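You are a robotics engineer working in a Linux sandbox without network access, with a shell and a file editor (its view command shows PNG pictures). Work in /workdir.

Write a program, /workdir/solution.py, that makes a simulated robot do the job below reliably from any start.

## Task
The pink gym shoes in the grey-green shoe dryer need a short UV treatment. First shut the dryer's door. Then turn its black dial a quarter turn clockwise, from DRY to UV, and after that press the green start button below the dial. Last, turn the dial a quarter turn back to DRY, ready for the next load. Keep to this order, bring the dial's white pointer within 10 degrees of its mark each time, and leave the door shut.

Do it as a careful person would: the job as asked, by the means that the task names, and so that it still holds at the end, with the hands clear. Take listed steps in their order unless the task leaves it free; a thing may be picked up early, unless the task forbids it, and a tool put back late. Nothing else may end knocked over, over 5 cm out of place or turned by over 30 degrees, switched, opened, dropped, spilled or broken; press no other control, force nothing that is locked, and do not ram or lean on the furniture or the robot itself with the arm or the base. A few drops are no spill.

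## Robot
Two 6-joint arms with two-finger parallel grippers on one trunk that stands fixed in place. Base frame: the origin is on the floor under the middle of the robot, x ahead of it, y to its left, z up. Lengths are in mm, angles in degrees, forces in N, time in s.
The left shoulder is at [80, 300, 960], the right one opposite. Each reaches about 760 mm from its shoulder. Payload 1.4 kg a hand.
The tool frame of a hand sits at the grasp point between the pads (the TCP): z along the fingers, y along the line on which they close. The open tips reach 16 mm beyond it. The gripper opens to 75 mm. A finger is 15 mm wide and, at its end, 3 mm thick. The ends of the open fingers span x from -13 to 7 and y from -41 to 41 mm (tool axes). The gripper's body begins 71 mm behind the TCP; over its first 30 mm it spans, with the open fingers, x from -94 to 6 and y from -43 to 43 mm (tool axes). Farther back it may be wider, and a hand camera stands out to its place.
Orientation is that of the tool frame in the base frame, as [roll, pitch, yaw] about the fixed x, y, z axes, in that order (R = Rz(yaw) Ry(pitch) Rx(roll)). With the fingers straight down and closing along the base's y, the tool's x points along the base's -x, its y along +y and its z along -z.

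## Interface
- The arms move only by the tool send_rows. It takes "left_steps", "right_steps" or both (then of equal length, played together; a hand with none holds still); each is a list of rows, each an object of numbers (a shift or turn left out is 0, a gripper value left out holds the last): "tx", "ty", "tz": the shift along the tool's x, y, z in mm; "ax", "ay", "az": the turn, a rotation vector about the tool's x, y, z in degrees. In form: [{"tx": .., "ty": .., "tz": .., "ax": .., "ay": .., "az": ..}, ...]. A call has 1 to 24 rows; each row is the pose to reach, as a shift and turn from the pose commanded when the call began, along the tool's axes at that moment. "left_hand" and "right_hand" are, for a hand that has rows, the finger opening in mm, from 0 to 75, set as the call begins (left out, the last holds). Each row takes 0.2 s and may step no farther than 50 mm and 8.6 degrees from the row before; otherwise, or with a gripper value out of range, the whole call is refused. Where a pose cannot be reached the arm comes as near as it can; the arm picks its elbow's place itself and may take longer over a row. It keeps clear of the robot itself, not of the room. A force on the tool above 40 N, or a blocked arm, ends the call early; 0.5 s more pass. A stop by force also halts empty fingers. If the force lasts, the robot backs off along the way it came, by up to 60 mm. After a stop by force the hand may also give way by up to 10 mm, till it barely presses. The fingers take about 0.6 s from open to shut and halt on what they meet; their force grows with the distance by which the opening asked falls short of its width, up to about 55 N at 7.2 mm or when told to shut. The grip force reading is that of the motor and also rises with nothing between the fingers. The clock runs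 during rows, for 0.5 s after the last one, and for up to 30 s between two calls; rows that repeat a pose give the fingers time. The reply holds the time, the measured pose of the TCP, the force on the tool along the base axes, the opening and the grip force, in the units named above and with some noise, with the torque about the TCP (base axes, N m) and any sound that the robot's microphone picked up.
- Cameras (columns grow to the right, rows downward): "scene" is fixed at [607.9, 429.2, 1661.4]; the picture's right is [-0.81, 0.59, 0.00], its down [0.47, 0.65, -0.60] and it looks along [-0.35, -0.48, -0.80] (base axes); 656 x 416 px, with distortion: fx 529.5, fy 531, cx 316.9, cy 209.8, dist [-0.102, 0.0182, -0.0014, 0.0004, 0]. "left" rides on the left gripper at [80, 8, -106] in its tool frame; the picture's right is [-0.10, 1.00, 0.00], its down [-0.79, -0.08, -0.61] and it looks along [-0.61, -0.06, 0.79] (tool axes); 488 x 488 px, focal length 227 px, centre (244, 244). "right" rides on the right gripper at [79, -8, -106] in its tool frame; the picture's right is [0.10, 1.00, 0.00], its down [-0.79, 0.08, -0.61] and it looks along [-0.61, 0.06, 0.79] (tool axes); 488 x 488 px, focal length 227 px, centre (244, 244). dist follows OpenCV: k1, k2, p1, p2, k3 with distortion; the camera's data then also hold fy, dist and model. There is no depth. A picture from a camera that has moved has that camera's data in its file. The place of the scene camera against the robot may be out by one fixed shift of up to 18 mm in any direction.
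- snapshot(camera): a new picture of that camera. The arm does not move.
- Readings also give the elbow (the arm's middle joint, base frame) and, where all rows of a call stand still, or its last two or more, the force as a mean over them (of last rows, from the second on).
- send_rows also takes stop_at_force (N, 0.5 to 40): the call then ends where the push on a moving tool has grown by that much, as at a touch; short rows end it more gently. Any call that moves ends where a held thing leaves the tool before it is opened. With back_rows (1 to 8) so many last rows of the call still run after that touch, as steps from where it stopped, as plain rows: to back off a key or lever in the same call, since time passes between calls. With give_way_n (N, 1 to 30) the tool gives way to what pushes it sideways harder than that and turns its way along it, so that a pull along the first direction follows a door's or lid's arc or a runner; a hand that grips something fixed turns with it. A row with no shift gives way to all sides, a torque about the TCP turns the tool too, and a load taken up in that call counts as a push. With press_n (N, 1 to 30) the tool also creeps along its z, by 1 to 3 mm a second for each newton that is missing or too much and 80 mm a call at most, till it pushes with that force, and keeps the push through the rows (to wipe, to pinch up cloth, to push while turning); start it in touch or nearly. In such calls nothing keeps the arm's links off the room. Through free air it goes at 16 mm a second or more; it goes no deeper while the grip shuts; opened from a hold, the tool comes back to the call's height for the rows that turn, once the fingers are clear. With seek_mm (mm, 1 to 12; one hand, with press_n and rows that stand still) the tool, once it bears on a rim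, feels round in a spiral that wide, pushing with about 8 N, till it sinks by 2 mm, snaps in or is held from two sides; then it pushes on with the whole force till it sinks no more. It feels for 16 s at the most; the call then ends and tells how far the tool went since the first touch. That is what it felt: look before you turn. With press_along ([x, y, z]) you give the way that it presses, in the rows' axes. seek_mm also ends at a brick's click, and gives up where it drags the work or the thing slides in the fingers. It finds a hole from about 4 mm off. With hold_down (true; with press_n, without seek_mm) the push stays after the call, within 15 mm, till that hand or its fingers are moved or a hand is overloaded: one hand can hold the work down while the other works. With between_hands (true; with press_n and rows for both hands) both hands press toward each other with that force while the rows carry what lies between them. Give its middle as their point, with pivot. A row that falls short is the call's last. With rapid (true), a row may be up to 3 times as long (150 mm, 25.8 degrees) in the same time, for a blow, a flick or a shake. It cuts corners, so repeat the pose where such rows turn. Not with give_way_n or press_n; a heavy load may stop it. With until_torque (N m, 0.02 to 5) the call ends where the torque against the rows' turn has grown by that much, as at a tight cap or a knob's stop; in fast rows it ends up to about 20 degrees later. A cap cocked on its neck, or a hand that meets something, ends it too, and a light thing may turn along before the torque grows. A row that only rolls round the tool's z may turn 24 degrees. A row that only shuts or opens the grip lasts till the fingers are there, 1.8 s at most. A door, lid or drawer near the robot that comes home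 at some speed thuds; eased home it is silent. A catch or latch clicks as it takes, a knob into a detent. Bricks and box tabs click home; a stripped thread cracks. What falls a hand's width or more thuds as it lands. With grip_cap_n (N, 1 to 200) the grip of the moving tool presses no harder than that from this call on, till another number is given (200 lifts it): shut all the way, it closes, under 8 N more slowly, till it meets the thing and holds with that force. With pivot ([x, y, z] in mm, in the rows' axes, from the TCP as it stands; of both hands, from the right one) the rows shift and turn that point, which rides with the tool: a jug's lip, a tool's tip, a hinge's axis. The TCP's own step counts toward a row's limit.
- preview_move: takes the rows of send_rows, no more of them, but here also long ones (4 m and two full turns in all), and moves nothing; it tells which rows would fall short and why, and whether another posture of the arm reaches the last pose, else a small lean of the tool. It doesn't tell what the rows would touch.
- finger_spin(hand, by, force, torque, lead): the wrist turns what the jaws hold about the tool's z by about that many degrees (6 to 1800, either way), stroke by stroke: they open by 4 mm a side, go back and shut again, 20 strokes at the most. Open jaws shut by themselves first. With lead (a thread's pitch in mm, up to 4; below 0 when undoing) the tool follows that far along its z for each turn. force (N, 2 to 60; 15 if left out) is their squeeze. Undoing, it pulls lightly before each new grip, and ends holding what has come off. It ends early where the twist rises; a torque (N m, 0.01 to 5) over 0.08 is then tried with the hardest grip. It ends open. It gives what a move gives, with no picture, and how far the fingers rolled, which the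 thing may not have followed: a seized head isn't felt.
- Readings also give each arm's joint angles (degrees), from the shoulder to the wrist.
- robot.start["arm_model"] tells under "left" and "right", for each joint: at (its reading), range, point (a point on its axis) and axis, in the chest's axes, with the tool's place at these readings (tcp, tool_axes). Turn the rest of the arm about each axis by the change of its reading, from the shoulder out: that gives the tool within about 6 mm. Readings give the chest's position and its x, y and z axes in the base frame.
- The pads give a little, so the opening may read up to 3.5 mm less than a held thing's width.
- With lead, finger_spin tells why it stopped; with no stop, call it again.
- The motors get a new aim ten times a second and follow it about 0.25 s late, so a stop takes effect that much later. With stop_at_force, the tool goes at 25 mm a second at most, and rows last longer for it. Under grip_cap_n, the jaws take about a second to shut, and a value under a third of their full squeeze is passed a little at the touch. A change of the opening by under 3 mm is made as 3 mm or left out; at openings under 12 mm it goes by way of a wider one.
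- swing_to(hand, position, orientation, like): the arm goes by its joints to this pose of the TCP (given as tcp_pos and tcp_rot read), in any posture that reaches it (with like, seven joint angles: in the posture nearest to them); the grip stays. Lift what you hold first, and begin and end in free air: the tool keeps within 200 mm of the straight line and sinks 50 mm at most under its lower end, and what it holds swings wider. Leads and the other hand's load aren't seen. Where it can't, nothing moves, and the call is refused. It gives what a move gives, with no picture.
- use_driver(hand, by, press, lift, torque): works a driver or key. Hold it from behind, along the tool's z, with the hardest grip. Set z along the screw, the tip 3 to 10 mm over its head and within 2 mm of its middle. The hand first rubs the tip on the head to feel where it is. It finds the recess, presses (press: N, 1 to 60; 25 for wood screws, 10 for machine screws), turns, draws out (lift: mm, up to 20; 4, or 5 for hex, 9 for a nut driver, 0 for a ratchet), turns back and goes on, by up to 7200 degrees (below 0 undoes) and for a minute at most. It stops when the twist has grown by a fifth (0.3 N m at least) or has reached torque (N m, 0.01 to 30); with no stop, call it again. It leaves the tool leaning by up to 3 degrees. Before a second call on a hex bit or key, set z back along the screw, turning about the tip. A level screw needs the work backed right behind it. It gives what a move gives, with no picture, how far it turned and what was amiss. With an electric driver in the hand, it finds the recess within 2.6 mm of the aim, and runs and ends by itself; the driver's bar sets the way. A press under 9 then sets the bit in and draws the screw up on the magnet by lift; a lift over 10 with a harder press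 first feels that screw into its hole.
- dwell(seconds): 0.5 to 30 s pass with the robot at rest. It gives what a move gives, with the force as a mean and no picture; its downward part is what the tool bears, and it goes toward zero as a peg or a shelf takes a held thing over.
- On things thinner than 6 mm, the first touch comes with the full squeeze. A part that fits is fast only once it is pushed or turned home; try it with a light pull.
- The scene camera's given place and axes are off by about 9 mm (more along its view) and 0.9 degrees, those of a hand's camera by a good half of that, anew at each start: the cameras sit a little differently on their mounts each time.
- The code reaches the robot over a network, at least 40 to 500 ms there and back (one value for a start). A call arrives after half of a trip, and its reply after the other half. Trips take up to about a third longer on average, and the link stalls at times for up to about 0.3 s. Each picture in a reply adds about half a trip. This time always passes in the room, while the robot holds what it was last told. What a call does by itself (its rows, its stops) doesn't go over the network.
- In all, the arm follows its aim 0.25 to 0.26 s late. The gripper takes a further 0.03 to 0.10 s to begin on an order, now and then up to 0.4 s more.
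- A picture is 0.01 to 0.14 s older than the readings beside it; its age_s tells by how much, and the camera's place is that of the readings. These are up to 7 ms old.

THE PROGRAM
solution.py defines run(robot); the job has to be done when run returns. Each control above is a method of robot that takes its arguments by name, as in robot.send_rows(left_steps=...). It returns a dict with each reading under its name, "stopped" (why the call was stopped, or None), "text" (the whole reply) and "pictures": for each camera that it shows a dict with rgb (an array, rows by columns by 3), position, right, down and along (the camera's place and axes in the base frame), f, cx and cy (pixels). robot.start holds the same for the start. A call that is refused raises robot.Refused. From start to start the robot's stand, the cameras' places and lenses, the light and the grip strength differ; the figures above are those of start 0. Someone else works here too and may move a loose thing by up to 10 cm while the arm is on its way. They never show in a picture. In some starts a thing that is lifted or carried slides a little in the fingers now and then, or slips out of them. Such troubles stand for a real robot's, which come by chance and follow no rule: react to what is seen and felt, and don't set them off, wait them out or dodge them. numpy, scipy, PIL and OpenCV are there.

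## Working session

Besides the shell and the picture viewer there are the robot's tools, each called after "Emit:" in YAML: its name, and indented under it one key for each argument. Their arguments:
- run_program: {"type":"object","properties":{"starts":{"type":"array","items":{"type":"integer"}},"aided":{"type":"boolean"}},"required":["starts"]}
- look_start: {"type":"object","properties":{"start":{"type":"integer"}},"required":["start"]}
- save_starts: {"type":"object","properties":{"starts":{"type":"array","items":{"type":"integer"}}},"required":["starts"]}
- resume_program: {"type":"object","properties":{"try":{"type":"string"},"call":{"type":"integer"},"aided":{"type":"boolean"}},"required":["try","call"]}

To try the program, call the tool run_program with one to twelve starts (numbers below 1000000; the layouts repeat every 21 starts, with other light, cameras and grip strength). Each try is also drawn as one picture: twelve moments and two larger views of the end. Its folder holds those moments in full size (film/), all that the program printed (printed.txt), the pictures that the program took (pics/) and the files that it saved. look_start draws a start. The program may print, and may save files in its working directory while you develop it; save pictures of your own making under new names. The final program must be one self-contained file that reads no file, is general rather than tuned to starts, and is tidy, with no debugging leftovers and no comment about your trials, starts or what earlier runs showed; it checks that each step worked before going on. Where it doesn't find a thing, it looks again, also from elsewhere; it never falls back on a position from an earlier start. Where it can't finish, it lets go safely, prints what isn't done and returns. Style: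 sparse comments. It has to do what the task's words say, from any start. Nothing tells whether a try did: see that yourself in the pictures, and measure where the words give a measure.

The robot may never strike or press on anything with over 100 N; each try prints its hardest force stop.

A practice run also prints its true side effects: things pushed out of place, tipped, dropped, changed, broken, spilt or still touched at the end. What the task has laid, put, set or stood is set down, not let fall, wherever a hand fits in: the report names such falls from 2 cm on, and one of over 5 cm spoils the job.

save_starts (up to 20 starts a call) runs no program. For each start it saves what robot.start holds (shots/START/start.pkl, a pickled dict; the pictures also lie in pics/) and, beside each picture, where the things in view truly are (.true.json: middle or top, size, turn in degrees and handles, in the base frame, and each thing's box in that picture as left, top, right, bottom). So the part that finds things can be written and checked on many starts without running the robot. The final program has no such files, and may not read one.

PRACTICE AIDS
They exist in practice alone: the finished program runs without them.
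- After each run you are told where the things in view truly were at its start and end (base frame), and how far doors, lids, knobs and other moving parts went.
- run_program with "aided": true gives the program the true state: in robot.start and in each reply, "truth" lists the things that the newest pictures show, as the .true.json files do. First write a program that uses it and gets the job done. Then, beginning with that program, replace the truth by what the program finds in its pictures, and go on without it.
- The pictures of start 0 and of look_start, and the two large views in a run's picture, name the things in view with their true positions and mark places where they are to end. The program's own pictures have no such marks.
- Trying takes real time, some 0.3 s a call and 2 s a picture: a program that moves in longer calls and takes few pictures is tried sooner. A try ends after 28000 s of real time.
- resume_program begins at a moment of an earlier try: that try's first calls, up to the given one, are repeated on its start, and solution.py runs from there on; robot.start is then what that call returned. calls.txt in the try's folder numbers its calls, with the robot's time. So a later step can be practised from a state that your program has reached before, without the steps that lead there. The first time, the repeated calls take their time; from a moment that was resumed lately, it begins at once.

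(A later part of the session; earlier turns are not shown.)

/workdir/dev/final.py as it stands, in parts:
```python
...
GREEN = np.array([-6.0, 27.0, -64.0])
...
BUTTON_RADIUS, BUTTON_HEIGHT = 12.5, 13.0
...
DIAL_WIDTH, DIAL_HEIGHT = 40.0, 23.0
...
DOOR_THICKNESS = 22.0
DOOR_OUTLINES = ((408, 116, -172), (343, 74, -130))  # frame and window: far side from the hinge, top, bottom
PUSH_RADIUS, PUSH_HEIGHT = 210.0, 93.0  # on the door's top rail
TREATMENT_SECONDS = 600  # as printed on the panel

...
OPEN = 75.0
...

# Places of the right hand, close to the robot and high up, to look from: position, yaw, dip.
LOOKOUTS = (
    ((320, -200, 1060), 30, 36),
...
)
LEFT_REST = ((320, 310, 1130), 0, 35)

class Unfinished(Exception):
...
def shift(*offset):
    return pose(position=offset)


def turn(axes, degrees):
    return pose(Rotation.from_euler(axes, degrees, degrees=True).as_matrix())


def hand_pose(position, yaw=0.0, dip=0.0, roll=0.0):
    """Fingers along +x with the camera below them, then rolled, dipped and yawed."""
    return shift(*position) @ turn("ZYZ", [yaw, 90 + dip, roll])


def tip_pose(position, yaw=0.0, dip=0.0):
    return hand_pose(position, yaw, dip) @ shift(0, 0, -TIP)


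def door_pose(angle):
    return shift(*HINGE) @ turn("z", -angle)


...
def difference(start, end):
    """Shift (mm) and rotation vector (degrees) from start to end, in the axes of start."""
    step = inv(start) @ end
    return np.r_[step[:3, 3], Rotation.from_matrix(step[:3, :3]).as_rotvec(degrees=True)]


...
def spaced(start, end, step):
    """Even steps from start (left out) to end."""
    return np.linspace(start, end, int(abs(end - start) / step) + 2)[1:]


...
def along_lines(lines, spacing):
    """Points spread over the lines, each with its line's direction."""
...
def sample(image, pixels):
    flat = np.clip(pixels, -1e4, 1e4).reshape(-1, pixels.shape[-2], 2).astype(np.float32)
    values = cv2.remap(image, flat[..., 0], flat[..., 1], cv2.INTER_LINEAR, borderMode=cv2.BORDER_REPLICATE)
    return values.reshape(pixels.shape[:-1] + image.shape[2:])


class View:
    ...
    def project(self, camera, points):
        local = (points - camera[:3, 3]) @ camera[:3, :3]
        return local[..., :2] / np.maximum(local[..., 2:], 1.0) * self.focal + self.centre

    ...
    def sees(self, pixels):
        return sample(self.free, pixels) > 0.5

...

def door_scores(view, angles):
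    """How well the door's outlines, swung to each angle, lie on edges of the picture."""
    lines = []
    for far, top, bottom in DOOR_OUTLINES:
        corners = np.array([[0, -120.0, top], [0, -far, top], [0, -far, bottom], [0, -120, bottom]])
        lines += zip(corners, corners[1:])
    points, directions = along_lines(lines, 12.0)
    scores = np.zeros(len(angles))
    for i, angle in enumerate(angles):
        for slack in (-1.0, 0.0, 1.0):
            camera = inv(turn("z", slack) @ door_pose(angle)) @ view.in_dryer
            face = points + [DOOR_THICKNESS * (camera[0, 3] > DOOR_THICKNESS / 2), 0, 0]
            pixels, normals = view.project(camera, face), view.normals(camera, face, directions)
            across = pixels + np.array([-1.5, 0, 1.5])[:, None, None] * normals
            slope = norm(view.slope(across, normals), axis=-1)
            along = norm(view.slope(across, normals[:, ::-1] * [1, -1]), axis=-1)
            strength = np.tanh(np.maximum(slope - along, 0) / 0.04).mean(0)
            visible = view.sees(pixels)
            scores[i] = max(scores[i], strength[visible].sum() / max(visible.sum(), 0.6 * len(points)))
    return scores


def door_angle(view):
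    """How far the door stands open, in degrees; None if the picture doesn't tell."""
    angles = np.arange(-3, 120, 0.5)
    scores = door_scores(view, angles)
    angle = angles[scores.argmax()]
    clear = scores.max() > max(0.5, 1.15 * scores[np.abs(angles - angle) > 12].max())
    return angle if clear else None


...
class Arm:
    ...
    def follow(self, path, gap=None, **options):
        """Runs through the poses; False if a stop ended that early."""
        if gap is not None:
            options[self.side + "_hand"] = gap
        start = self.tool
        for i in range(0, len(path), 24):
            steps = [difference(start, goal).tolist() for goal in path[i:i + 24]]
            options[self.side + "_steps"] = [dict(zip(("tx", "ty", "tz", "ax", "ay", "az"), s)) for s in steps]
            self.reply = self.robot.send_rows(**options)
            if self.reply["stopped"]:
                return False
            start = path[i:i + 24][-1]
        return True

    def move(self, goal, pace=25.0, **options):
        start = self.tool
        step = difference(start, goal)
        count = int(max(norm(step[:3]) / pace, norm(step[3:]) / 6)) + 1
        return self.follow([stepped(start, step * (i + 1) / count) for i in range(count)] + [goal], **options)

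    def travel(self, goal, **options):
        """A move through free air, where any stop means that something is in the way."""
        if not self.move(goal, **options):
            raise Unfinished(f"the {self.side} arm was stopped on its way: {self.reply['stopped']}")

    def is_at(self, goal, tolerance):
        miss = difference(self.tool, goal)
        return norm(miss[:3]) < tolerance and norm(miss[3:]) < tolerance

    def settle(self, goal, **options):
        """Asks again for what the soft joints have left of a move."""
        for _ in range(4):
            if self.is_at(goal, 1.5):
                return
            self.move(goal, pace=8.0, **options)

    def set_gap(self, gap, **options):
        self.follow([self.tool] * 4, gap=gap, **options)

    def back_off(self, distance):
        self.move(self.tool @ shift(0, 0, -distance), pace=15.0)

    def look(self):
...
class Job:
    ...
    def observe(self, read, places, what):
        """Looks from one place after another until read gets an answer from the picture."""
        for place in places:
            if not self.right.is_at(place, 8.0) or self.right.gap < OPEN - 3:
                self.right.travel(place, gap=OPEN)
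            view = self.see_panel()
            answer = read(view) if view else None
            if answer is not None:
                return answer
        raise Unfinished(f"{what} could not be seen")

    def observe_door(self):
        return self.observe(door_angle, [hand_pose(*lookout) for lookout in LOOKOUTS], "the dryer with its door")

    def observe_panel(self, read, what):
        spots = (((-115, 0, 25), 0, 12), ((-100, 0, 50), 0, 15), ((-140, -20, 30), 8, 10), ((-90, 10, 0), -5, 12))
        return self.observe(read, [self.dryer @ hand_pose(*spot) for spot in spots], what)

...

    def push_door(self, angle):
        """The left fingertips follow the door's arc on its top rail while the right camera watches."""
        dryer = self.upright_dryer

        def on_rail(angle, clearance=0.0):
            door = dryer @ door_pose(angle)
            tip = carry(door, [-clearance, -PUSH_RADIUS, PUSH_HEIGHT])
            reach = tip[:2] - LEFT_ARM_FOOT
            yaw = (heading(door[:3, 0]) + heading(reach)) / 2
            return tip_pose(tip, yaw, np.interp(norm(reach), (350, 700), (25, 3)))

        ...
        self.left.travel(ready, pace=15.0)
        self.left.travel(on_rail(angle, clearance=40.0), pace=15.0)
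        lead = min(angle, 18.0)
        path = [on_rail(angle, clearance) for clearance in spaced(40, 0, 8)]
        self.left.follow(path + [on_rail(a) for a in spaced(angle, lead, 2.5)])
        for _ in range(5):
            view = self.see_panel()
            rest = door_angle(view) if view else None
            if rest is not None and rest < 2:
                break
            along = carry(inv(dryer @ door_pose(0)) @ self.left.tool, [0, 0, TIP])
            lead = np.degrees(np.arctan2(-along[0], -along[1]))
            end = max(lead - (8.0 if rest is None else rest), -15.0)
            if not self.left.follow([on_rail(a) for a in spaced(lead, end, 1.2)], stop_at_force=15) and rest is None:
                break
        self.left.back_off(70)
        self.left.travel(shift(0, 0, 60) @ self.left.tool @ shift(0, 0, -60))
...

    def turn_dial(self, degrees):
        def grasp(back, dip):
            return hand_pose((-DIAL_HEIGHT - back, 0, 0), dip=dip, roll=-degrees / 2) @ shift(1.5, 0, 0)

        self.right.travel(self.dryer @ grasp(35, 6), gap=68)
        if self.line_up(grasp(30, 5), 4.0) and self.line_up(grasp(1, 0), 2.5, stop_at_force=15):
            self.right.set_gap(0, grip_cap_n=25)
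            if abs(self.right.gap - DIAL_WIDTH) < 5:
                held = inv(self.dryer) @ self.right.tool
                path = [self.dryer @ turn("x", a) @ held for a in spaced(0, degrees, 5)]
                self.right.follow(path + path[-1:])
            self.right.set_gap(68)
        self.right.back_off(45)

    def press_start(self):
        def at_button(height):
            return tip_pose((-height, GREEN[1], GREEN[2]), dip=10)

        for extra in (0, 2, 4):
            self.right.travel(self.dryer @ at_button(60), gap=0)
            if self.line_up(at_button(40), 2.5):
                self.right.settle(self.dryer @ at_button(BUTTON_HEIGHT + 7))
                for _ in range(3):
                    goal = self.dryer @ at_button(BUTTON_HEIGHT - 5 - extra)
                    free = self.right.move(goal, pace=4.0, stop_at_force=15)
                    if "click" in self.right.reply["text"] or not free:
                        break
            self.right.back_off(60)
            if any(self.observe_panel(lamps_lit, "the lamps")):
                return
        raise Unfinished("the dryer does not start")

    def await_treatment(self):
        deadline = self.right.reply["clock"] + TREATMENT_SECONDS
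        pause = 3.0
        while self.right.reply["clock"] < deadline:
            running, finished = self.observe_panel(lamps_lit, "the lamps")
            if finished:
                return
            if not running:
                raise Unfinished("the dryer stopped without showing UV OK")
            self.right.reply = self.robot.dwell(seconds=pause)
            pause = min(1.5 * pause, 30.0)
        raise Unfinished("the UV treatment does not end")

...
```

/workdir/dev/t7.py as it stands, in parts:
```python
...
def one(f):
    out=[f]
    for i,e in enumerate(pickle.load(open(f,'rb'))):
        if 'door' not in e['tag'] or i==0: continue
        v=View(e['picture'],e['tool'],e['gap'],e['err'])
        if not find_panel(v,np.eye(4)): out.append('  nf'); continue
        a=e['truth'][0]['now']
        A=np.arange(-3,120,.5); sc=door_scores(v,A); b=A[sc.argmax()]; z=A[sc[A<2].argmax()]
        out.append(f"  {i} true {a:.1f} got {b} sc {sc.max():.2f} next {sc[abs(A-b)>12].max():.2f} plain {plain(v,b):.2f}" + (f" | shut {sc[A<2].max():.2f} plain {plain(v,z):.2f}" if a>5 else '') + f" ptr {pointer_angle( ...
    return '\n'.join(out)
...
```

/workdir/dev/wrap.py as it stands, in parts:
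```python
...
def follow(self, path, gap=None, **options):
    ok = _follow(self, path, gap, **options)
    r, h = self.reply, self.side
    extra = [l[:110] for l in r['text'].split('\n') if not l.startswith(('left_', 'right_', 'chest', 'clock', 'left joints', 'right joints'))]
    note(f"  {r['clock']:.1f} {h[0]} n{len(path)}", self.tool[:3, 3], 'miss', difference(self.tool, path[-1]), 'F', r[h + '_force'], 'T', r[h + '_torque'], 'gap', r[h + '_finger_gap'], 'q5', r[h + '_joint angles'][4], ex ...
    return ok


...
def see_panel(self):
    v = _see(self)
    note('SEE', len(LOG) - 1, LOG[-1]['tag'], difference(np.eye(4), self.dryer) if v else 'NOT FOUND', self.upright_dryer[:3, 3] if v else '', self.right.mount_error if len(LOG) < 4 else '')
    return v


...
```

View /workdir/dev/sheet.png

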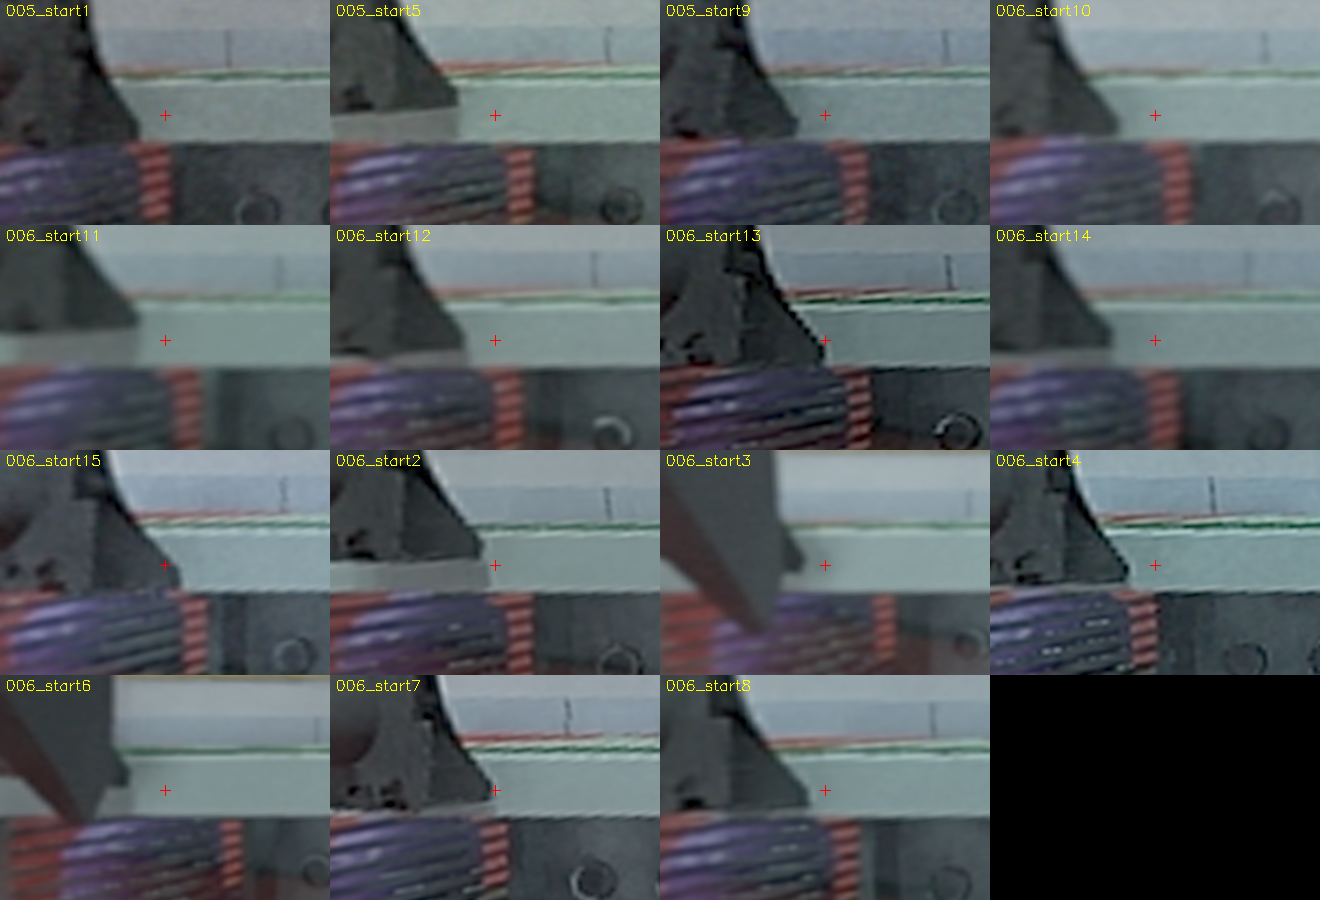

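```bash
cd /workdir && cp dev/final.py dev/final_v1.py && python - <<'E'
s=open('dev/final.py').read()
def rep(a,b):
    global s
    assert s.count(a)==1,(s.count(a),a)
    s=s.replace(a,b)
rep('''PUSH_RADIUS, PUSH_HEIGHT = 210.0, 93.0  # on the door's top rail
''','''DOOR_STILE = np.array([[0, -395.0, 95], [0, -395, -151]])  # the middle line of the frame's free side
SHUT = 2.5  # degrees; the catch takes the door from farther out
PUSH_RADIUS, PUSH_HEIGHT = 210.0, 90.0  # on the door's top rail
''')
rep('''# Places of the right hand, close to the robot and high up, to look from: position, yaw, dip.
''','''# Places to look from, as position, yaw and dip: first close to the robot, then in the dryer's frame.
''')
rep('''LEFT_REST = ''','''PANEL_LOOKOUTS = (
    ((-155, -12, 70), 0, 22),
    ((-170, -20, 15), 0, 8),
    ((-210, -20, 70), 0, 15),
    ((-125, 0, 0), 0, 12),
    ((-150, 25, 100), -8, 30),
)
LEFT_REST = ''')
a=s.index('def door_scores'); b=s.index('def door_angle')
s=s[:a]+'''def door_score(view, angle):
    """How well the door's outlines, swung to this angle, lie on edges of the picture."""
    lines = []
    for far, top, bottom in DOOR_OUTLINES:
        corners = np.array([[0, -120.0, top], [0, -far, top], [0, -far, bottom], [0, -120, bottom]])
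        lines += zip(corners, corners[1:])
    points, directions = along_lines(lines, 12.0)
    score = 0.0
    for slack in (-1.0, 1.0, 0.0):
        camera = inv(turn("z", slack) @ door_pose(angle)) @ view.in_dryer
        if camera[0, 3] > DOOR_THICKNESS / 2:
            camera = shift(-DOOR_THICKNESS, 0, 0) @ camera
        pixels, normals = view.project(camera, points), view.normals(camera, points, directions)
        across = pixels + np.array([-1.5, 0, 1.5])[:, None, None] * normals
        slope = norm(view.slope(across, normals), axis=-1)
        along = norm(view.slope(across, normals[:, ::-1] * [1, -1]), axis=-1)
        strength = np.tanh(np.maximum(slope - along, 0) / 0.04).mean(0)
        visible = view.sees(pixels)
        score = max(score, strength[visible].sum() / max(visible.sum(), 0.6 * len(points)))
    # The open cabinet has much the same outlines as the shut door, but no plain stile.
    stile = view.project(camera, np.linspace(*DOOR_STILE, 40))
    colours = np.log(sample(view.rgb, stile)[view.sees(stile)] + 15)
    patchy = len(colours) > 10 and np.ptp(np.percentile(colours, [5, 95], axis=0), axis=0).max() > 0.6
    return 0.7 * score if patchy else score


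'''+s[b:]
rep('''    scores = door_scores(view, angles)
''','''    scores = np.array([door_score(view, angle) for angle in angles])
''')
rep('max(0.5, 1.15 *','max(0.55, 1.15 *')
a=s.index('    def settle('); b=s.index('    def set_gap')
s=s[:a]+'''    def settle(self, goal, tolerance, **options):
        """Asks again for what the soft joints have left of a move."""
        for _ in range(4):
            if not self.is_at(goal, tolerance):
                self.move(goal, pace=8.0, **options)
        return self.is_at(goal, tolerance)

'''+s[b:]
rep('''        self.move(self.tool @ shift(0, 0, -distance), pace=15.0)
''','''        start = self.tool
        for back in (8, 18, distance):
            self.move(start @ shift(0, 0, -back), pace=15.0)
''')
rep('''            if not self.right.is_at(place, 8.0) or self.right.gap < OPEN - 3:
                self.right.travel(place, gap=OPEN)
''','''            if not self.right.is_at(place, 15.0) or self.right.gap < OPEN - 3:
                self.right.travel(place, gap=OPEN)
                self.right.settle(place, 15.0)
''')
a=s.index('        spots = (((-115'); b=s.index('    def push_door')
s=s[:a]+'''        return self.observe(read, [self.dryer @ hand_pose(*lookout) for lookout in PANEL_LOOKOUTS], what)

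    def approach(self, goal, standoffs, tolerance):
        """Closes in on a pose in the dryer's frame, aiming each step by a new picture.

        The steps only go forward, since friction throws the hand off wherever a joint reverses.
        """
        for standoff in standoffs:
            if not self.see_panel() and not self.see_panel():
                return False
            place = self.dryer @ shift(-standoff, 0, 0) @ goal
            self.right.move(place, pace=8.0, stop_at_force=20)
        return self.right.settle(place, tolerance, stop_at_force=20)

    def shut_door(self):
        angle = self.observe_door()
        for lower in (0, 15, 30):
            if angle > SHUT:
                self.push_door(angle, PUSH_HEIGHT - lower)
                angle = self.observe_door()
        if angle > SHUT:
            raise Unfinished("the door does not stay shut")

'''+s[b:]
rep('def push_door(self, angle):','def push_door(self, angle, height):')
rep('-PUSH_RADIUS, PUSH_HEIGHT])','-PUSH_RADIUS, height])')
rep('rest is not None and rest < 2:','rest is not None and rest <= SHUT:')
a=s.index('    def turn_dial'); b=s.index('    def await_treatment')
s=s[:a]+'''    def turn_dial(self, degrees):
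        grasp = hand_pose((-DIAL_HEIGHT - 1, 0, 0), roll=-degrees / 2) @ shift(1.5, 0, 0)
        self.right.travel(self.dryer @ shift(-62, 0, 0) @ grasp, gap=68)
        if self.approach(grasp, (48, 36, 25), 6.0) and self.approach(grasp, (16, 8, 0), 3.5):
            self.right.set_gap(0, grip_cap_n=25)
            if abs(self.right.gap - DIAL_WIDTH) < 5:
                held = inv(self.dryer) @ self.right.tool
                path = [self.dryer @ turn("x", a) @ held for a in spaced(0, degrees, 5)]
                self.right.follow(path + path[-1:])
            self.right.set_gap(68)
        self.right.back_off(45)

    def press_start(self):
        touch = tip_pose((-BUTTON_HEIGHT, GREEN[1], GREEN[2]), dip=10)
        for _ in range(3):
            self.right.travel(self.dryer @ shift(-70, 0, 0) @ touch, gap=0)
            if self.approach(touch, (56, 42, 30, 19), 5.0):
                self.push_button(self.dryer @ touch)
            self.right.back_off(60)
            if any(self.observe_panel(lamps_lit, "the lamps")):
                return
        raise Unfinished("the dryer does not start")

    def push_button(self, touch):
        """Goes on in short steps till the button clicks, at most as far as the panel."""
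        for _ in range(9):
            depth = difference(touch, self.right.tool)[2]
            if depth > BUTTON_HEIGHT - 3:
                return
            self.right.move(touch @ shift(0, 0, depth + np.clip(-depth - 2, 3, 8)), pace=4.0, stop_at_force=20)
            if "click" in self.right.reply["text"]:
                return

'''+s[b:]
open('dev/final.py','w').write(s)
E
sed -i 's/sc=door_scores(v,A)/sc=np.array([door_score(v,a_) for a_ in A])/' dev/t7.py; OMP_NUM_THREADS=1 python dev/t7.py 'runs/006_start[36]' | cut -c1-90; cat dev/final.py dev/wrap.py > solution.py
```

```text
runs/006_start3/log.pkl
  1 true 60.0 got 61.0 sc 0.89 next 0.46 plain 0.12 | shut 0.42 plain 1.44 ptr -43.89 None
  2 true 14.6 got 15.5 sc 0.80 next 0.38 plain 0.18 | shut 0.38 plain 1.56 ptr -44.65 None
  3 true -0.0 got -1.0 sc 0.87 next 0.35 plain 0.17 ptr -44.39 None
  4 true -0.0 got -1.0 sc 0.87 next 0.36 plain 0.18 ptr -44.71 None
  23 true -0.0 got -1.0 sc 0.86 next 0.37 plain 0.20 ptr -45.05 None
runs/006_start6/log.pkl
  1 true 60.0 got 60.5 sc 0.91 next 0.44 plain nan | shut 0.44 plain 1.66 ptr -44.85 None
  2 true 19.7 got 19.5 sc 0.74 next 0.34 plain 0.13 | shut 0.34 plain 1.68 ptr -44.03 None
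  3 true -0.0 got -1.0 sc 0.87 next 0.35 plain 0.17 ptr -43.86 None
  4 true -0.0 got -1.0 sc 0.88 next 0.36 plain 0.18 ptr -43.73 None
  23 true -0.0 got -1.0 sc 0.91 next 0.38 plain 0.16 ptr -44.14 None
```

Emit:
run_program:
  starts: [12,4,2,11,13,3]
  aided: true

```text
start 12: the program ran to its end; ended at 153 s after 86 calls; force stops 0; side effects: none; picture: runs/007_start12/film.png
truly, at the start (base frame, mm): shoe dryer door middle [577.0, 233.0, 896.0], turned to 60.0 degrees (shut 0.0, open 115.0); shoe dryer programme dial middle [743.0, -125.0, 924.0], turned to 0.0 degrees (shut 0.0, open 90.0); shoe dryer start button middle [752.0, -98.0, 860.0], slid to -0.0 (shut 0.0, open 4.0)
truly, at the end (base frame, mm): shoe dryer door middle [767.0, 134.0, 896.0], turned to -0.0 degrees (shut 0.0, open 115.0); shoe dryer programme dial middle [743.0, -125.0, 924.0], turned to -0.0 degrees (shut 0.0, open 90.0); shoe dryer start button middle [752.0, -98.0, 860.0], slid to -0.0 (shut 0.0, open 4.0)
truly, parts that move: shoe dryer door turns from 0 (shut) to 115 (open) degrees: 60 at the start, -0 to 60 on the way, -0 at the end; shoe dryer programme dial turns from 0 (shut) to 90 (open) degrees: 0 at the start, 0 to 90 on the way, -0 at the end; shoe dryer start button slides from 0 (shut) to 4 (open) mm: -0 at the start, -0 to 3.4 on the way, -0 at the end; shoe dryer stop button slides from 0 (shut) to 4 (open) mm: -0 at the start, -0 to -0 on the way, -0 at the end
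Done: door shut, UV treatment run, dial back on DRY.

start 4: the program ran to its end; ended at 135 s after 86 calls; force stops 0; side effects: none; picture: runs/007_start4/film.png
truly, at the start (base frame, mm): shoe dryer door middle [577.0, 183.0, 896.0], turned to 60.0 degrees (shut 0.0, open 115.0); shoe dryer programme dial middle [743.0, -175.0, 924.0], turned to 0.0 degrees (shut 0.0, open 90.0); shoe dryer start button middle [752.0, -148.0, 860.0], slid to -0.0 (shut 0.0, open 4.0)
truly, at the end (base frame, mm): shoe dryer door middle [767.0, 84.0, 896.0], turned to -0.0 degrees (shut 0.0, open 115.0); shoe dryer programme dial middle [743.0, -175.0, 924.0], turned to -0.0 degrees (shut 0.0, open 90.0); shoe dryer start button middle [752.0, -148.0, 860.0], slid to -0.0 (shut 0.0, open 4.0)
truly, parts that move: shoe dryer door turns from 0 (shut) to 115 (open) degrees: 60 at the start, -0 to 60 on the way, -0 at the end; shoe dryer programme dial turns from 0 (shut) to 90 (open) degrees: 0 at the start, 0 to 90 on the way, -0 at the end; shoe dryer start button slides from 0 (shut) to 4 (open) mm: -0 at the start, -0 to 4 on the way, -0 at the end; shoe dryer stop button slides from 0 (shut) to 4 (open) mm: -0 at the start, -0 to -0 on the way, -0 at the end
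Done: door shut, UV treatment run, dial back on DRY.

start 2: the program ran to its end; ended at 143 s after 85 calls; force stops 0; side effects: none; picture: runs/007_start2/film.png
truly, at the start (base frame, mm): shoe dryer door middle [577.0, 233.0, 896.0], turned to 60.0 degrees (shut 0.0, open 115.0); shoe dryer programme dial middle [743.0, -125.0, 924.0], turned to 0.0 degrees (shut 0.0, open 90.0); shoe dryer start button middle [752.0, -98.0, 860.0], slid to -0.0 (shut 0.0, open 4.0)
truly, at the end (base frame, mm): shoe dryer door middle [767.0, 134.0, 896.0], turned to -0.0 degrees (shut 0.0, open 115.0); shoe dryer programme dial middle [743.0, -125.0, 924.0], turned to -0.0 degrees (shut 0.0, open 90.0); shoe dryer start button middle [752.0, -98.0, 860.0], slid to -0.0 (shut 0.0, open 4.0)
truly, parts that move: shoe dryer door turns from 0 (shut) to 115 (open) degrees: 60 at the start, -0 to 60 on the way, -0 at the end; shoe dryer programme dial turns from 0 (shut) to 90 (open) degrees: 0 at the start, 0 to 90 on the way, -0 at the end; shoe dryer start button slides from 0 (shut) to 4 (open) mm: -0 at the start, -0 to 2.6 on the way, -0 at the end; shoe dryer stop button slides from 0 (shut) to 4 (open) mm: -0 at the start, -0 to -0 on the way, -0 at the end
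Done: door shut, UV treatment run, dial back on DRY.

start 11: the program ran to its end; ended at 140 s after 87 calls; force stops 0; side effects: none; picture: runs/007_start11/film.png
truly, at the start (base frame, mm): shoe dryer door middle [577.0, 233.0, 896.0], turned to 60.0 degrees (shut 0.0, open 115.0); shoe dryer programme dial middle [743.0, -125.0, 924.0], turned to 0.0 degrees (shut 0.0, open 90.0); shoe dryer start button middle [752.0, -98.0, 860.0], slid to -0.0 (shut 0.0, open 4.0)
truly, at the end (base frame, mm): shoe dryer door middle [767.0, 134.0, 896.0], turned to -0.0 degrees (shut 0.0, open 115.0); shoe dryer programme dial middle [743.0, -125.0, 924.0], turned to -0.0 degrees (shut 0.0, open 90.0); shoe dryer start button middle [752.0, -98.0, 860.0], slid to -0.0 (shut 0.0, open 4.0)
truly, parts that move: shoe dryer door turns from 0 (shut) to 115 (open) degrees: 60 at the start, -0 to 60 on the way, -0 at the end; shoe dryer programme dial turns from 0 (shut) to 90 (open) degrees: 0 at the start, 0 to 90 on the way, -0 at the end; shoe dryer start button slides from 0 (shut) to 4 (open) mm: -0 at the start, -0 to 3.3 on the way, -0 at the end; shoe dryer stop button slides from 0 (shut) to 4 (open) mm: -0 at the start, -0 to -0 on the way, -0 at the end
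Done: door shut, UV treatment run, dial back on DRY.

start 13: the program ran to its end; ended at 121 s after 88 calls; force stops 0; side effects: none; picture: runs/007_start13/film.png
truly, at the start (base frame, mm): shoe dryer door middle [577.0, 233.0, 896.0], turned to 60.0 degrees (shut 0.0, open 115.0); shoe dryer programme dial middle [743.0, -125.0, 924.0], turned to 0.0 degrees (shut 0.0, open 90.0); shoe dryer start button middle [752.0, -98.0, 860.0], slid to -0.0 (shut 0.0, open 4.0); shoe dryer stop button middle [752.0, -152.0, 860.0], slid to -0.0 (shut 0.0, open 4.0); wax tin lid middle [745.0, 460.0, 744.0], turned -90.0 degrees; sponge middle [560.0, 680.0, 756.0]
truly, at the end (base frame, mm): shoe dryer door middle [767.0, 134.0, 896.0], turned to -0.0 degrees (shut 0.0, open 115.0); shoe dryer programme dial middle [743.0, -125.0, 924.0], turned to 0.1 degrees (shut 0.0, open 90.0); shoe dryer start button middle [752.0, -98.0, 860.0], slid to -0.0 (shut 0.0, open 4.0)
truly, parts that move: shoe dryer door turns from 0 (shut) to 115 (open) degrees: 60 at the start, -0 to 60 on the way, -0 at the end; shoe dryer programme dial turns from 0 (shut) to 90 (open) degrees: 0 at the start, 0 to 90 on the way, 0.1 at the end; shoe dryer start button slides from 0 (shut) to 4 (open) mm: -0 at the start, -0 to 3.8 on the way, -0 at the end; shoe dryer stop button slides from 0 (shut) to 4 (open) mm: -0 at the start, -0 to -0 on the way, -0 at the end
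Done: door shut, UV treatment run, dial back on DRY.

start 3: the program ran to its end; ended at 113 s after 87 calls; force stops 0; side effects: none; picture: runs/007_start3/film.png
truly, at the start (base frame, mm): shoe dryer door middle [427.0, 183.0, 896.0], turned to 60.0 degrees (shut 0.0, open 115.0); shoe dryer programme dial middle [593.0, -175.0, 924.0], turned to 0.0 degrees (shut 0.0, open 90.0); shoe dryer start button middle [602.0, -148.0, 860.0], slid to -0.0 (shut 0.0, open 4.0); shoe dryer stop button middle [602.0, -202.0, 860.0], slid to -0.0 (shut 0.0, open 4.0); wax tin lid middle [595.0, 410.0, 744.0], turned -90.0 degrees; sponge middle [410.0, 630.0, 756.0]
truly, at the end (base frame, mm): shoe dryer door middle [617.0, 84.0, 896.0], turned to -0.0 degrees (shut 0.0, open 115.0); shoe dryer programme dial middle [593.0, -175.0, 924.0], turned to -0.0 degrees (shut 0.0, open 90.0); shoe dryer start button middle [602.0, -148.0, 860.0], slid to -0.0 (shut 0.0, open 4.0); shoe dryer stop button middle [602.0, -202.0, 860.0], slid to -0.0 (shut 0.0, open 4.0)
truly, parts that move: shoe dryer door turns from 0 (shut) to 115 (open) degrees: 60 at the start, -0 to 60 on the way, -0 at the end; shoe dryer programme dial turns from 0 (shut) to 90 (open) degrees: 0 at the start, 0 to 90 on the way, -0 at the end; shoe dryer start button slides from 0 (shut) to 4 (open) mm: -0 at the start, -0 to 4 on the way, -0 at the end; shoe dryer stop button slides from 0 (shut) to 4 (open) mm: -0 at the start, -0 to -0 on the way, -0 at the end
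Done: door shut, UV treatment run, dial back on DRY.
```

```bash
cd /workdir && for s in 12 11; do echo == $s; cat runs/007_start$s/trace.txt | sed -n '/pointer_angle -4/,$p' | sed -E 's/ T \[[^]]*\]//; s/ q5 [-0-9.]+//' | grep -v ^SEE | head -48 | cut -c1-150; done; grep -E "stopped|thud|short|NOT FOUND|None" runs/007*/trace.txt | sed -E 's/miss.*q5 [-0-9.]+//' | cut -c1-160
```

```text
== 12
READ pointer_angle -45.28114602757368
  47.1 r n10 [ 680.3 -130.3  893.2] miss [ 3.2  0.9 -0.6 -0.7 -0.3 -0.4] F [0.5, 0.0, -0.5] gap 68.0 [] [-0.0, 0.0, -0.0, -0.0]
  50.1 r n5 [ 708.7 -120.6  896.3] miss [ 2.6  1.9 -0.6 -0.2  1.  -0.3] F [-4.9, -1.9, 1.3] gap 68.0 [] [-0.0, 0.0, -0.0, -0.0]
  52.5 r n3 [ 721.2 -120.2  895.5] miss [ 1.5 -1.4 -1.  -0.2  0.2 -0. ] F [-3.4, -0.8, 1.2] gap 68.0 [] [-0.0, 0.0, -0.0, -0.0]
  54.8 r n3 [ 731.  -123.8  897. ] miss [-0.6  1.5  0.9 -0.1 -0.1  0.1] F [-5.3, -1.8, 2.0] gap 68.0 [] [-0.0, 0.0, -0.0, -0.0]
  57.2 r n3 [ 741.  -121.7  896.2] miss [ 0.5 -0.1 -0.  -0.1 -0.2  0.2] F [-3.9, -1.7, 1.4] gap 68.0 [] [-0.0, 0.0, -0.0, -0.0]
  59.6 r n3 [ 750.1 -122.9  895.3] miss [-1.5  0.3 -0.5  0.2 -0.2  0.1] F [-6.3, -1.7, 1.8] gap 68.0 [] [-0.0, 0.0, -0.0, -0.0]
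  62.0 r n3 [ 758.5 -120.2  896.2] miss [ 1.  -0.4 -0.1  0.  -0.1  0. ] F [-7.0, -2.8, 1.1] gap 68.0 [] [-0.0, 0.0, -0.0, -0.0]
  65.1 r n4 [ 759.3 -121.   896.8] miss [-0.2  1.  -0.7  0.   0.3 -0.1] F [-6.2, -1.6, 2.0] gap 39.8 [] [-0.0, 0.0, -0.0, -0.0]
  70.0 r n20 [ 759.2 -121.   889.4] miss [-4.4  4.7 -0.8 -1.5  0.5  1.6] F [0.5, 1.9, 0.5] gap 39.8 [] [-0.0, 90.0, -0.0, -0.0]
  71.9 r n4 [ 759.8 -120.3  889.8] miss [-0.1 -0.8 -0.5  0.9 -0.8 -1. ] F [1.2, 1.0, 0.5] gap 67.8 [] [-0.0, 90.0, -0.0, -0.0]
  73.2 r n2 [ 750.1 -122.5  873.1] miss [-12.2  13.   -0.9  -1.   -1.2   0.6] F [4.4, 1.3, -2.4] gap 67.8 [] [-0.0, 90.0, -0.0, -0.0]
  74.8 r n3 [ 743.1 -121.1  896.9] miss [ 4.7 -2.3 -0.6  0.4  0.2 -0.5] F [5.7, 2.0, -1.7] gap 67.8 [] [-0.0, 90.0, -0.0, -0.0]
  76.3 r n3 [ 714.2 -117.6  895.6] miss [-0.6 -1.3  1.   0.1  0.2 -0.3] F [3.5, 0.2, -3.5] gap 67.8 [] [-0.0, 90.0, -0.0, -0.0]
  79.2 r n10 [ 635.9 -121.8  978.2] miss [-3.2 -0.6 -1.6  0.1 -0.2  0.1] F [-0.1, -0.8, -2.9] gap 74.8 [] [-0.0, 90.0, -0.0, -0.0]
READ pointer_angle 45.376043358224564
  82.3 r n7 [ 659.4 -112.8  854.9] miss [18.   0.9  2.4 -0.1  1.  -0.4] F [3.2, 0.9, -0.3] gap 38.8 [] [-0.0, 90.0, -0.0, -0.0]
  85.7 r n6 [685.7 -99.2 831. ] miss [-0.3 -0.4  1.2  0.   0.6 -0. ] F [-4.3, -1.7, 2.6] gap 0.0 [] [-0.0, 90.0, -0.0, -0.0]
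  88.3 r n4 [703.8 -93.9 833.3] miss [ 0.7 -0.9  0.1  0.2  0.1  0.1] F [-5.4, -3.0, 1.8] gap 0.0 [] [-0.0, 90.0, -0.0, -0.0]
  90.5 r n3 [716.8 -97.4 836.2] miss [ 1.7 -0.1  0.1 -0.2  0.2 -0.2] F [-5.8, -2.3, 1.5] gap 0.0 [] [-0.0, 90.0, -0.0, -0.0]
  92.8 r n3 [727.4 -97.6 832.9] miss [-1.4 -0.1  0.  -0.2 -0.4  0.1] F [-6.3, -1.5, 2.1] gap 0.0 [] [-0.0, 90.0, -0.0, -0.0]
  94.5 r n4 [735.7 -97.2 834.1] miss [-1.1 -0.3  0.4  0.4 -0.1 -0.1] F [-6.1, -2.0, 1.5] gap 0.0 [] [-0.0, 90.0, -0.0, -0.0]
  96.2 r n4 [745.2 -97.  834.5] miss [ 2.  -0.5 -1.  -0.1  0.3 -0.1] F [-6.1, -2.5, 1.9] gap 0.0 [] [-0.0, 90.0, -0.0, -0.0]
  97.5 r n2 [747.3 -97.1 830.8] miss [-0.9 -0.8 -0.1 -0.1 -0.1  0. ] F [-7.1, -1.8, 2.1] gap 0.0 [] [-0.0, 90.0, -0.0, -0.0]
  98.8 r n2 [750.6 -97.4 830.8] miss [ 0.  -0.5 -0.2 -0.1 -0.1  0. ] F [-7.2, -2.2, 1.5] gap 0.0 [] [-0.0, 90.0, 0.4, -0.0]
  100.1 r n2 [753.  -96.9 830.9] miss [ 0.8 -1.   0.7 -0.1 -0.  -0. ] F [-8.1, -1.9, 2.2] gap 0.0 [] [-0.0, 90.0, 2.2, -0.0]
  101.5 r n2 [755.4 -96.7 830.6] miss [ 1.3 -1.2  0.6 -0.1  0.   0. ] F [-9.3, -2.4, 3.9] gap 0.0 ['heard: click'] [-0.0, 90.0, 3.4, -0.0]
  102.8 r n2 [ 745.4 -100.3  816.9] miss [-16.3   1.9  -2.7  -0.   -1.    0.4] F [-7.7, -2.7, 0.3] gap 0.0 [] [-0.0, 90.0, -0.0, -0.0]
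  104.3 r n3 [740.  -99.6 832.3] miss [-3.1  3.1 -2.9  0.2 -0.2  0.2] F [11.7, 4.2, -4.1] gap 0.0 [] [-0.0, 90.0, -0.0, -0.0]
  106.4 r n5 [698.4 -94.8 847.9] miss [ 0.3 -0.  -0.4  0.   0.   0.4] F [6.6, 2.0, -1.8] gap 0.0 [] [-0.0, 90.0, -0.0, -0.0]
  108.8 r n7 [ 635.  -120.9  979.2] miss [-1.9 -0.1  0.8  0.1  0.2  0.3] F [-0.1, 0.5, -1.8] gap 74.8 [] [-0.0, 90.0, -0.0, -0.0]
READ lamps_lit (np.True_, np.False_)
  111.2 r n3 [ 617.4 -137.8  979.4] miss [ 2.8 -2.2  0.9 -0.1 -0.2 -0.5] F [2.0, 1.4, 1.0] gap 74.8 [] [-0.0, 90.0, -0.0, -0.0]
READ lamps_lit (np.False_, np.True_)
READ pointer_angle 45.0210092100205
  115.6 r n10 [ 675.3 -136.   904.4] miss [ 8.8 -6.8  2.1  0.6  0.2 -0.1] F [-1.4, 1.3, 1.4] gap 68.0 [] [-0.0, 90.0, -0.0, -0.0]
  119.0 r n6 [ 708.6 -126.8  887. ] miss [ 2.9 -0.9 -0.8  0.5  0.6 -0.2] F [-4.7, -1.8, 2.0] gap 68.0 [] [-0.0, 90.0, -0.0, -0.0]
  121.5 r n3 [ 721.4 -121.8  886.9] miss [ 0.3  0.2  0.2 -0.   0.2 -0. ] F [-5.8, -1.8, 0.9] gap 68.0 [] [-0.0, 90.0, -0.0, -0.0]
  123.7 r n3 [ 732.2 -119.7  888.8] miss [ 0.7 -0.9  0.3 -0.4  0.2  0.1] F [-5.0, -1.6, 1.6] gap 68.0 [] [-0.0, 90.0, -0.0, -0.0]
  126.0 r n3 [ 740.8 -119.7  886.9] miss [-2.3 -0.4  0.5  0.2 -0.2  0. ] F [-6.5, -1.2, 1.2] gap 68.0 [] [-0.0, 90.0, -0.0, -0.0]
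  128.2 r n3 [ 750.8 -121.1  888.6] miss [-0.1 -0.6 -0.1  0.1 -0.  -0.1] F [-4.7, -1.6, 0.0] gap 68.0 [] [-0.0, 90.0, -0.0, -0.0]
  130.4 r n3 [ 759.4 -123.3  888.6] miss [ 1.4  1.  -0.5  0.   0.1 -0.1] F [-5.4, -1.2, 1.6] gap 68.0 [] [-0.0, 90.0, -0.0, -0.0]
  133.6 r n4 [ 759.8 -121.8  889.5] miss [-0.3 -1.8 -0.3  0.3  0.  -0.1] F [-6.0, -1.0, 2.0] gap 39.8 [] [-0.0, 90.0, -0.0, -0.0]
  138.5 r n20 [ 760.8 -120.3  897. ] miss [ 7.1  5.2 -0.2 -0.9  0.4 -1.3] F [-14.5, -4.6, 3.9] gap 39.8 [] [-0.0, -0.0, -0.0, -0.0]
  140.4 r n4 [ 759.4 -121.6  888.5] miss [-6.5 -5.8  0.3  0.8 -0.7  0.8] F [-5.2, -1.4, 1.6] gap 67.8 [] [-0.0, -0.0, -0.0, -0.0]
  141.7 r n2 [ 750.8 -124.2  872.4] miss [-12.8 -11.5  -2.    1.1  -1.    0.6] F [-0.9, 0.9, -1.7] gap 67.8 [] [-0.0, -0.0, -0.0, -0.0]
  143.2 r n3 [ 742.6 -123.7  888.4] miss [-3.4 -0.1 -1.4  0.2 -0.1  0.4] F [6.8, 1.5, -2.9] gap 67.8 [] [-0.0, -0.0, -0.0, -0.0]
  144.7 r n3 [ 714.2 -119.6  894.7] miss [ 0.9 -0.1  0.7  0.5 -0.1  0.4] F [6.1, 2.8, -2.2] gap 67.8 [] [-0.0, -0.0, -0.0, -0.0]
== 11
READ pointer_angle -45.12949262372771
  43.7 r n10 [ 674.6 -117.4  935.7] miss [-2.1  0.3 -0.9 -0.5 -1.1 -0.4] F [-5.2, -3.1, 1.4] gap 68.1 [] [-0.0, 0.0, -0.0, -0.0]
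  45.7 r n3 [ 683.8 -118.8  939.4] miss [ 8.4 -1.8 -2.4  0.1  1.1 -0.1] F [-1.1, 0.1, 1.5] gap 68.1 [] [-0.0, 0.0, -0.0, -0.0]
  47.9 r n3 [ 692.3 -131.2  932.1] miss [-2.7 -0.6  1.7 -0.1  0.3 -0.1] F [-5.4, -1.6, 1.0] gap 68.1 [] [-0.0, 0.0, -0.0, -0.0]
  50.0 r n3 [ 704.9 -128.8  935.6] miss [ 0.8 -1.2 -0.7 -0.1  0.1  0.3] F [-3.9, -1.0, 1.5] gap 68.1 [] [-0.0, 0.0, -0.0, -0.0]
  52.0 r n3 [ 713.  -131.6  937.2] miss [ 0.4  1.8  0.9  0.1 -0.3  0.1] F [-6.2, -1.9, 2.0] gap 68.1 [] [-0.0, 0.0, -0.0, -0.0]
  54.0 r n3 [ 721.2 -131.7  935.3] miss [-1.   0.5  0.5 -0.2 -0.4 -0. ] F [-10.4, -3.9, 3.3] gap 68.1 [] [-0.0, 0.0, -0.0, -0.0]
  56.1 r n3 [ 730.1 -130.6  935.5] miss [-0.4 -0.5 -0.1  0.  -0.   0. ] F [-5.8, -1.9, 1.7] gap 68.1 [] [-0.0, 0.0, -0.0, -0.0]
  59.1 r n4 [ 731.2 -130.8  936. ] miss [ 0.2  0.5 -1.1 -0.   0.3 -0.1] F [-5.1, -0.8, 2.1] gap 39.8 [] [-0.0, 0.0, -0.0, -0.0]
  63.9 r n20 [ 730.  -131.3  938.5] miss [ 3.8  0.3  1.  -1.5  1.6  2.1] F [-16.5, -1.6, 4.3] gap 39.8 [] [-0.0, 90.0, -0.0, -0.0]
  65.7 r n4 [ 729.6 -127.7  938.6] miss [-2.7 -2.4  0.3  1.3 -1.7 -1.7] F [-8.6, -1.8, 2.8] gap 67.6 [] [-0.0, 90.0, -0.0, -0.0]
  66.8 r n2 [ 724.7 -128.7  928.4] miss [-5.8  8.  -2.7 -0.6 -0.5  0.3] F [2.5, 0.8, 0.3] gap 67.6 [] [-0.0, 90.0, -0.0, -0.0]
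  68.2 r n3 [ 713.1 -128.8  924.7] miss [-8.  10.3 -1.1 -0.9 -1.   0.3] F [5.1, 0.3, -3.2] gap 67.6 [] [-0.0, 90.0, -0.0, -0.0]
  69.8 r n4 [ 684.2 -130.6  939.3] miss [ 3.4 -1.   0.3  0.5  0.1 -0.4] F [4.6, 0.4, -1.9] gap 67.6 [] [-0.0, 90.0, -0.0, -0.0]
  72.6 r n10 [ 593.6 -148.1  997.4] miss [-3.  -1.4  1.5  0.3  0.4 -0.5] F [0.8, -0.5, -2.2] gap 74.6 [] [-0.0, 90.0, -0.0, -0.0]
READ pointer_angle 45.11341136480397
  76.1 r n7 [661.9 -89.1 896.2] miss [14.5  1.2  0.6 -0.1  1.  -0.2] F [-3.6, -1.3, 2.4] gap 22.6 [] [-0.0, 90.0, -0.0, -0.0]
  78.6 r n4 [668.7 -93.6 875.3] miss [-0.8 -3.3  1.3 -0.1  0.   0.1] F [-4.8, -2.3, 0.8] gap 0.0 [] [-0.0, 90.0, -0.0, -0.0]
  80.7 r n4 [ 684.5 -102.   877.4] miss [ 2.7  1.2 -0.   0.3  0.4 -0.4] F [-5.4, -2.3, 2.0] gap 0.0 [] [-0.0, 90.0, -0.0, -0.0]
  82.7 r n3 [697.5 -99.5 877.2] miss [ 1.2 -2.  -0.6  0.   0.1 -0.1] F [-4.2, -2.1, 2.1] gap 0.0 [] [-0.0, 90.0, -0.0, -0.0]
  84.6 r n3 [ 708.6 -102.7  875.5] miss [-0.1  0.8 -0.8 -0.4  0.1 -0.1] F [-5.7, -2.2, 2.6] gap 0.0 [] [-0.0, 90.0, -0.0, -0.0]
  86.2 r n4 [ 715.8 -101.8  877.9] miss [-0.1 -0.1  1.2 -0.1 -0.   0.1] F [-9.4, -3.3, 2.6] gap 0.0 [] [-0.0, 90.0, -0.0, -0.0]
  87.8 r n4 [ 723.9 -100.2  876.9] miss [-0.2 -1.5 -0.2 -0.  -0.   0.1] F [-6.5, -2.3, 2.2] gap 0.0 [] [-0.0, 90.0, -0.0, -0.0]
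  89.0 r n2 [ 726.9 -102.1  876.6] miss [ 0.1  0.5  0.   0.4 -0.2  0. ] F [-1.0, 0.1, 0.7] gap 0.0 [] [-0.0, 90.0, 0.2, -0.0]
  90.2 r n2 [ 730.  -101.8  876. ] miss [-0.1  0.3 -0.2 -0.   0.2 -0. ] F [-8.6, -2.7, 2.1] gap 0.0 ['heard: click'] [-0.0, 90.0, 3.3, -0.0]
  91.3 r n2 [ 722.6 -103.1  863.8] miss [-12.9   1.9  -2.4   0.   -0.9   0.5] F [3.9, 1.2, -2.1] gap 0.0 [] [-0.0, 90.0, -0.0, -0.0]
  92.7 r n3 [ 712.6 -105.6  874.5] miss [-3.5  3.5 -0.9 -0.2 -0.9  0.5] F [6.7, 3.0, -2.8] gap 0.0 [] [-0.0, 90.0, -0.0, -0.0]
  94.3 r n4 [ 670.6 -102.1  883.1] miss [-0.6 -1.3 -0.2  0.2  0.1  0.3] F [8.5, 2.6, -3.1] gap 0.0 [] [-0.0, 90.0, -0.0, -0.0]
  96.5 r n7 [ 594.8 -150.4 1001.6] miss [ 1.6 -1.1  1.7 -0.4  0.6  0. ] F [1.8, 1.4, -1.5] gap 74.9 [] [-0.0, 90.0, -0.0, -0.0]
READ lamps_lit (np.True_, np.False_)
  98.3 r n2 [ 600.8 -141.5 1021.9] miss [13.7  3.5  4.9  0.5  1.7 -0.9] F [-3.8, -2.8, -0.3] gap 74.9 [] [-0.0, 90.0, -0.0, -0.0]
READ lamps_lit (np.True_, np.False_)
  103.8 r n2 [ 598.9 -129.9  999.8] miss [-6.2 -1.7 -0.6  0.1 -1.   0.3] F [-4.5, -2.0, -0.3] gap 74.9 [] [-0.0, 90.0, -0.0, -0.0]
READ lamps_lit (np.False_, np.True_)
READ pointer_angle 45.25595133504149
  107.7 r n10 [ 670.  -112.9  938.6] miss [-0.9 -2.3  2.7 -0.1 -0.6  0.1] F [-4.5, -1.0, 1.8] gap 67.9 [] [-0.0, 90.0, -0.0, -0.0]
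  110.0 r n4 [ 680.9 -131.8  935.8] miss [ 0.2  2.3 -1.  -0.4  0.7 -0.3] F [-4.2, -0.8, 1.6] gap 67.9 [] [-0.0, 90.0, -0.0, -0.0]
  111.9 r n3 [ 690.6 -130.6  943.1] miss [ 3.2 -3.2 -0.5  0.7  0.5 -0.1] F [-5.3, -0.8, 2.3] gap 67.9 [] [-0.0, 90.0, -0.0, -0.0]
  113.9 r n3 [ 701.2 -128.   939.6] miss [-1.  -1.9  0.6  0.4 -0.1 -0. ] F [-5.1, -0.7, 1.5] gap 67.9 [] [-0.0, 90.0, -0.0, -0.0]
  115.8 r n3 [ 710.5 -129.1  938. ] miss [-1.5 -0.5  0.7  0.  -0.1  0. ] F [-5.8, -1.5, 0.8] gap 67.9 [] [-0.0, 90.0, -0.0, -0.0]
  117.7 r n3 [ 720.4 -131.1  938.7] miss [ 0.1  0.4 -1.1 -0.1  0.1  0.1] F [-5.7, -1.1, 1.6] gap 67.9 [] [-0.0, 90.0, -0.0, -0.0]
  119.5 r n2 [ 727.  -131.9  939.6] miss [ 1.3  0.   0.2 -0.3  0.3  0. ] F [-5.6, -1.6, 1.9] gap 67.9 [] [-0.0, 90.0, -0.0, -0.0]
  122.4 r n4 [ 727.4 -131.9  939.6] miss [-0.   0.  -0.4  0.3 -0.2 -0. ] F [-5.3, -1.3, 1.0] gap 39.8 [] [-0.0, 90.0, -0.0, -0.0]
  127.2 r n20 [ 729.2 -129.2  937. ] miss [-0.2 -4.  -1.8  1.2  0.8 -2.4] F [-0.2, -0.8, 0.0] gap 39.8 [] [-0.0, -0.0, -0.0, -0.0]
  129.0 r n4 [ 729.1 -132.3  937.7] miss [-1.6  2.8  0.2 -0.6 -0.6  1.7] F [-1.0, -0.7, 0.4] gap 67.6 [] [-0.0, -0.0, -0.0, -0.0]
  130.2 r n2 [ 720.4 -135.9  919. ] miss [-15.7 -10.1   1.    0.9  -1.6   0.7] F [5.3, 0.6, -3.0] gap 67.6 [] [-0.0, -0.0, -0.0, -0.0]
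  131.6 r n3 [ 713.5 -132.5  941. ] miss [ 3.1  2.4 -2.6 -0.3  0.   0.5] F [5.3, 1.1, -1.5] gap 67.6 [] [-0.0, -0.0, -0.0, -0.0]
  133.0 r n3 [ 684.7 -134.4  934.5] miss [-1.4 -0.5 -0.5  0.2 -0.1  0.4] F [8.1, 2.9, -4.4] gap 67.6 [] [-0.0, -0.0, -0.0, -0.0]
```

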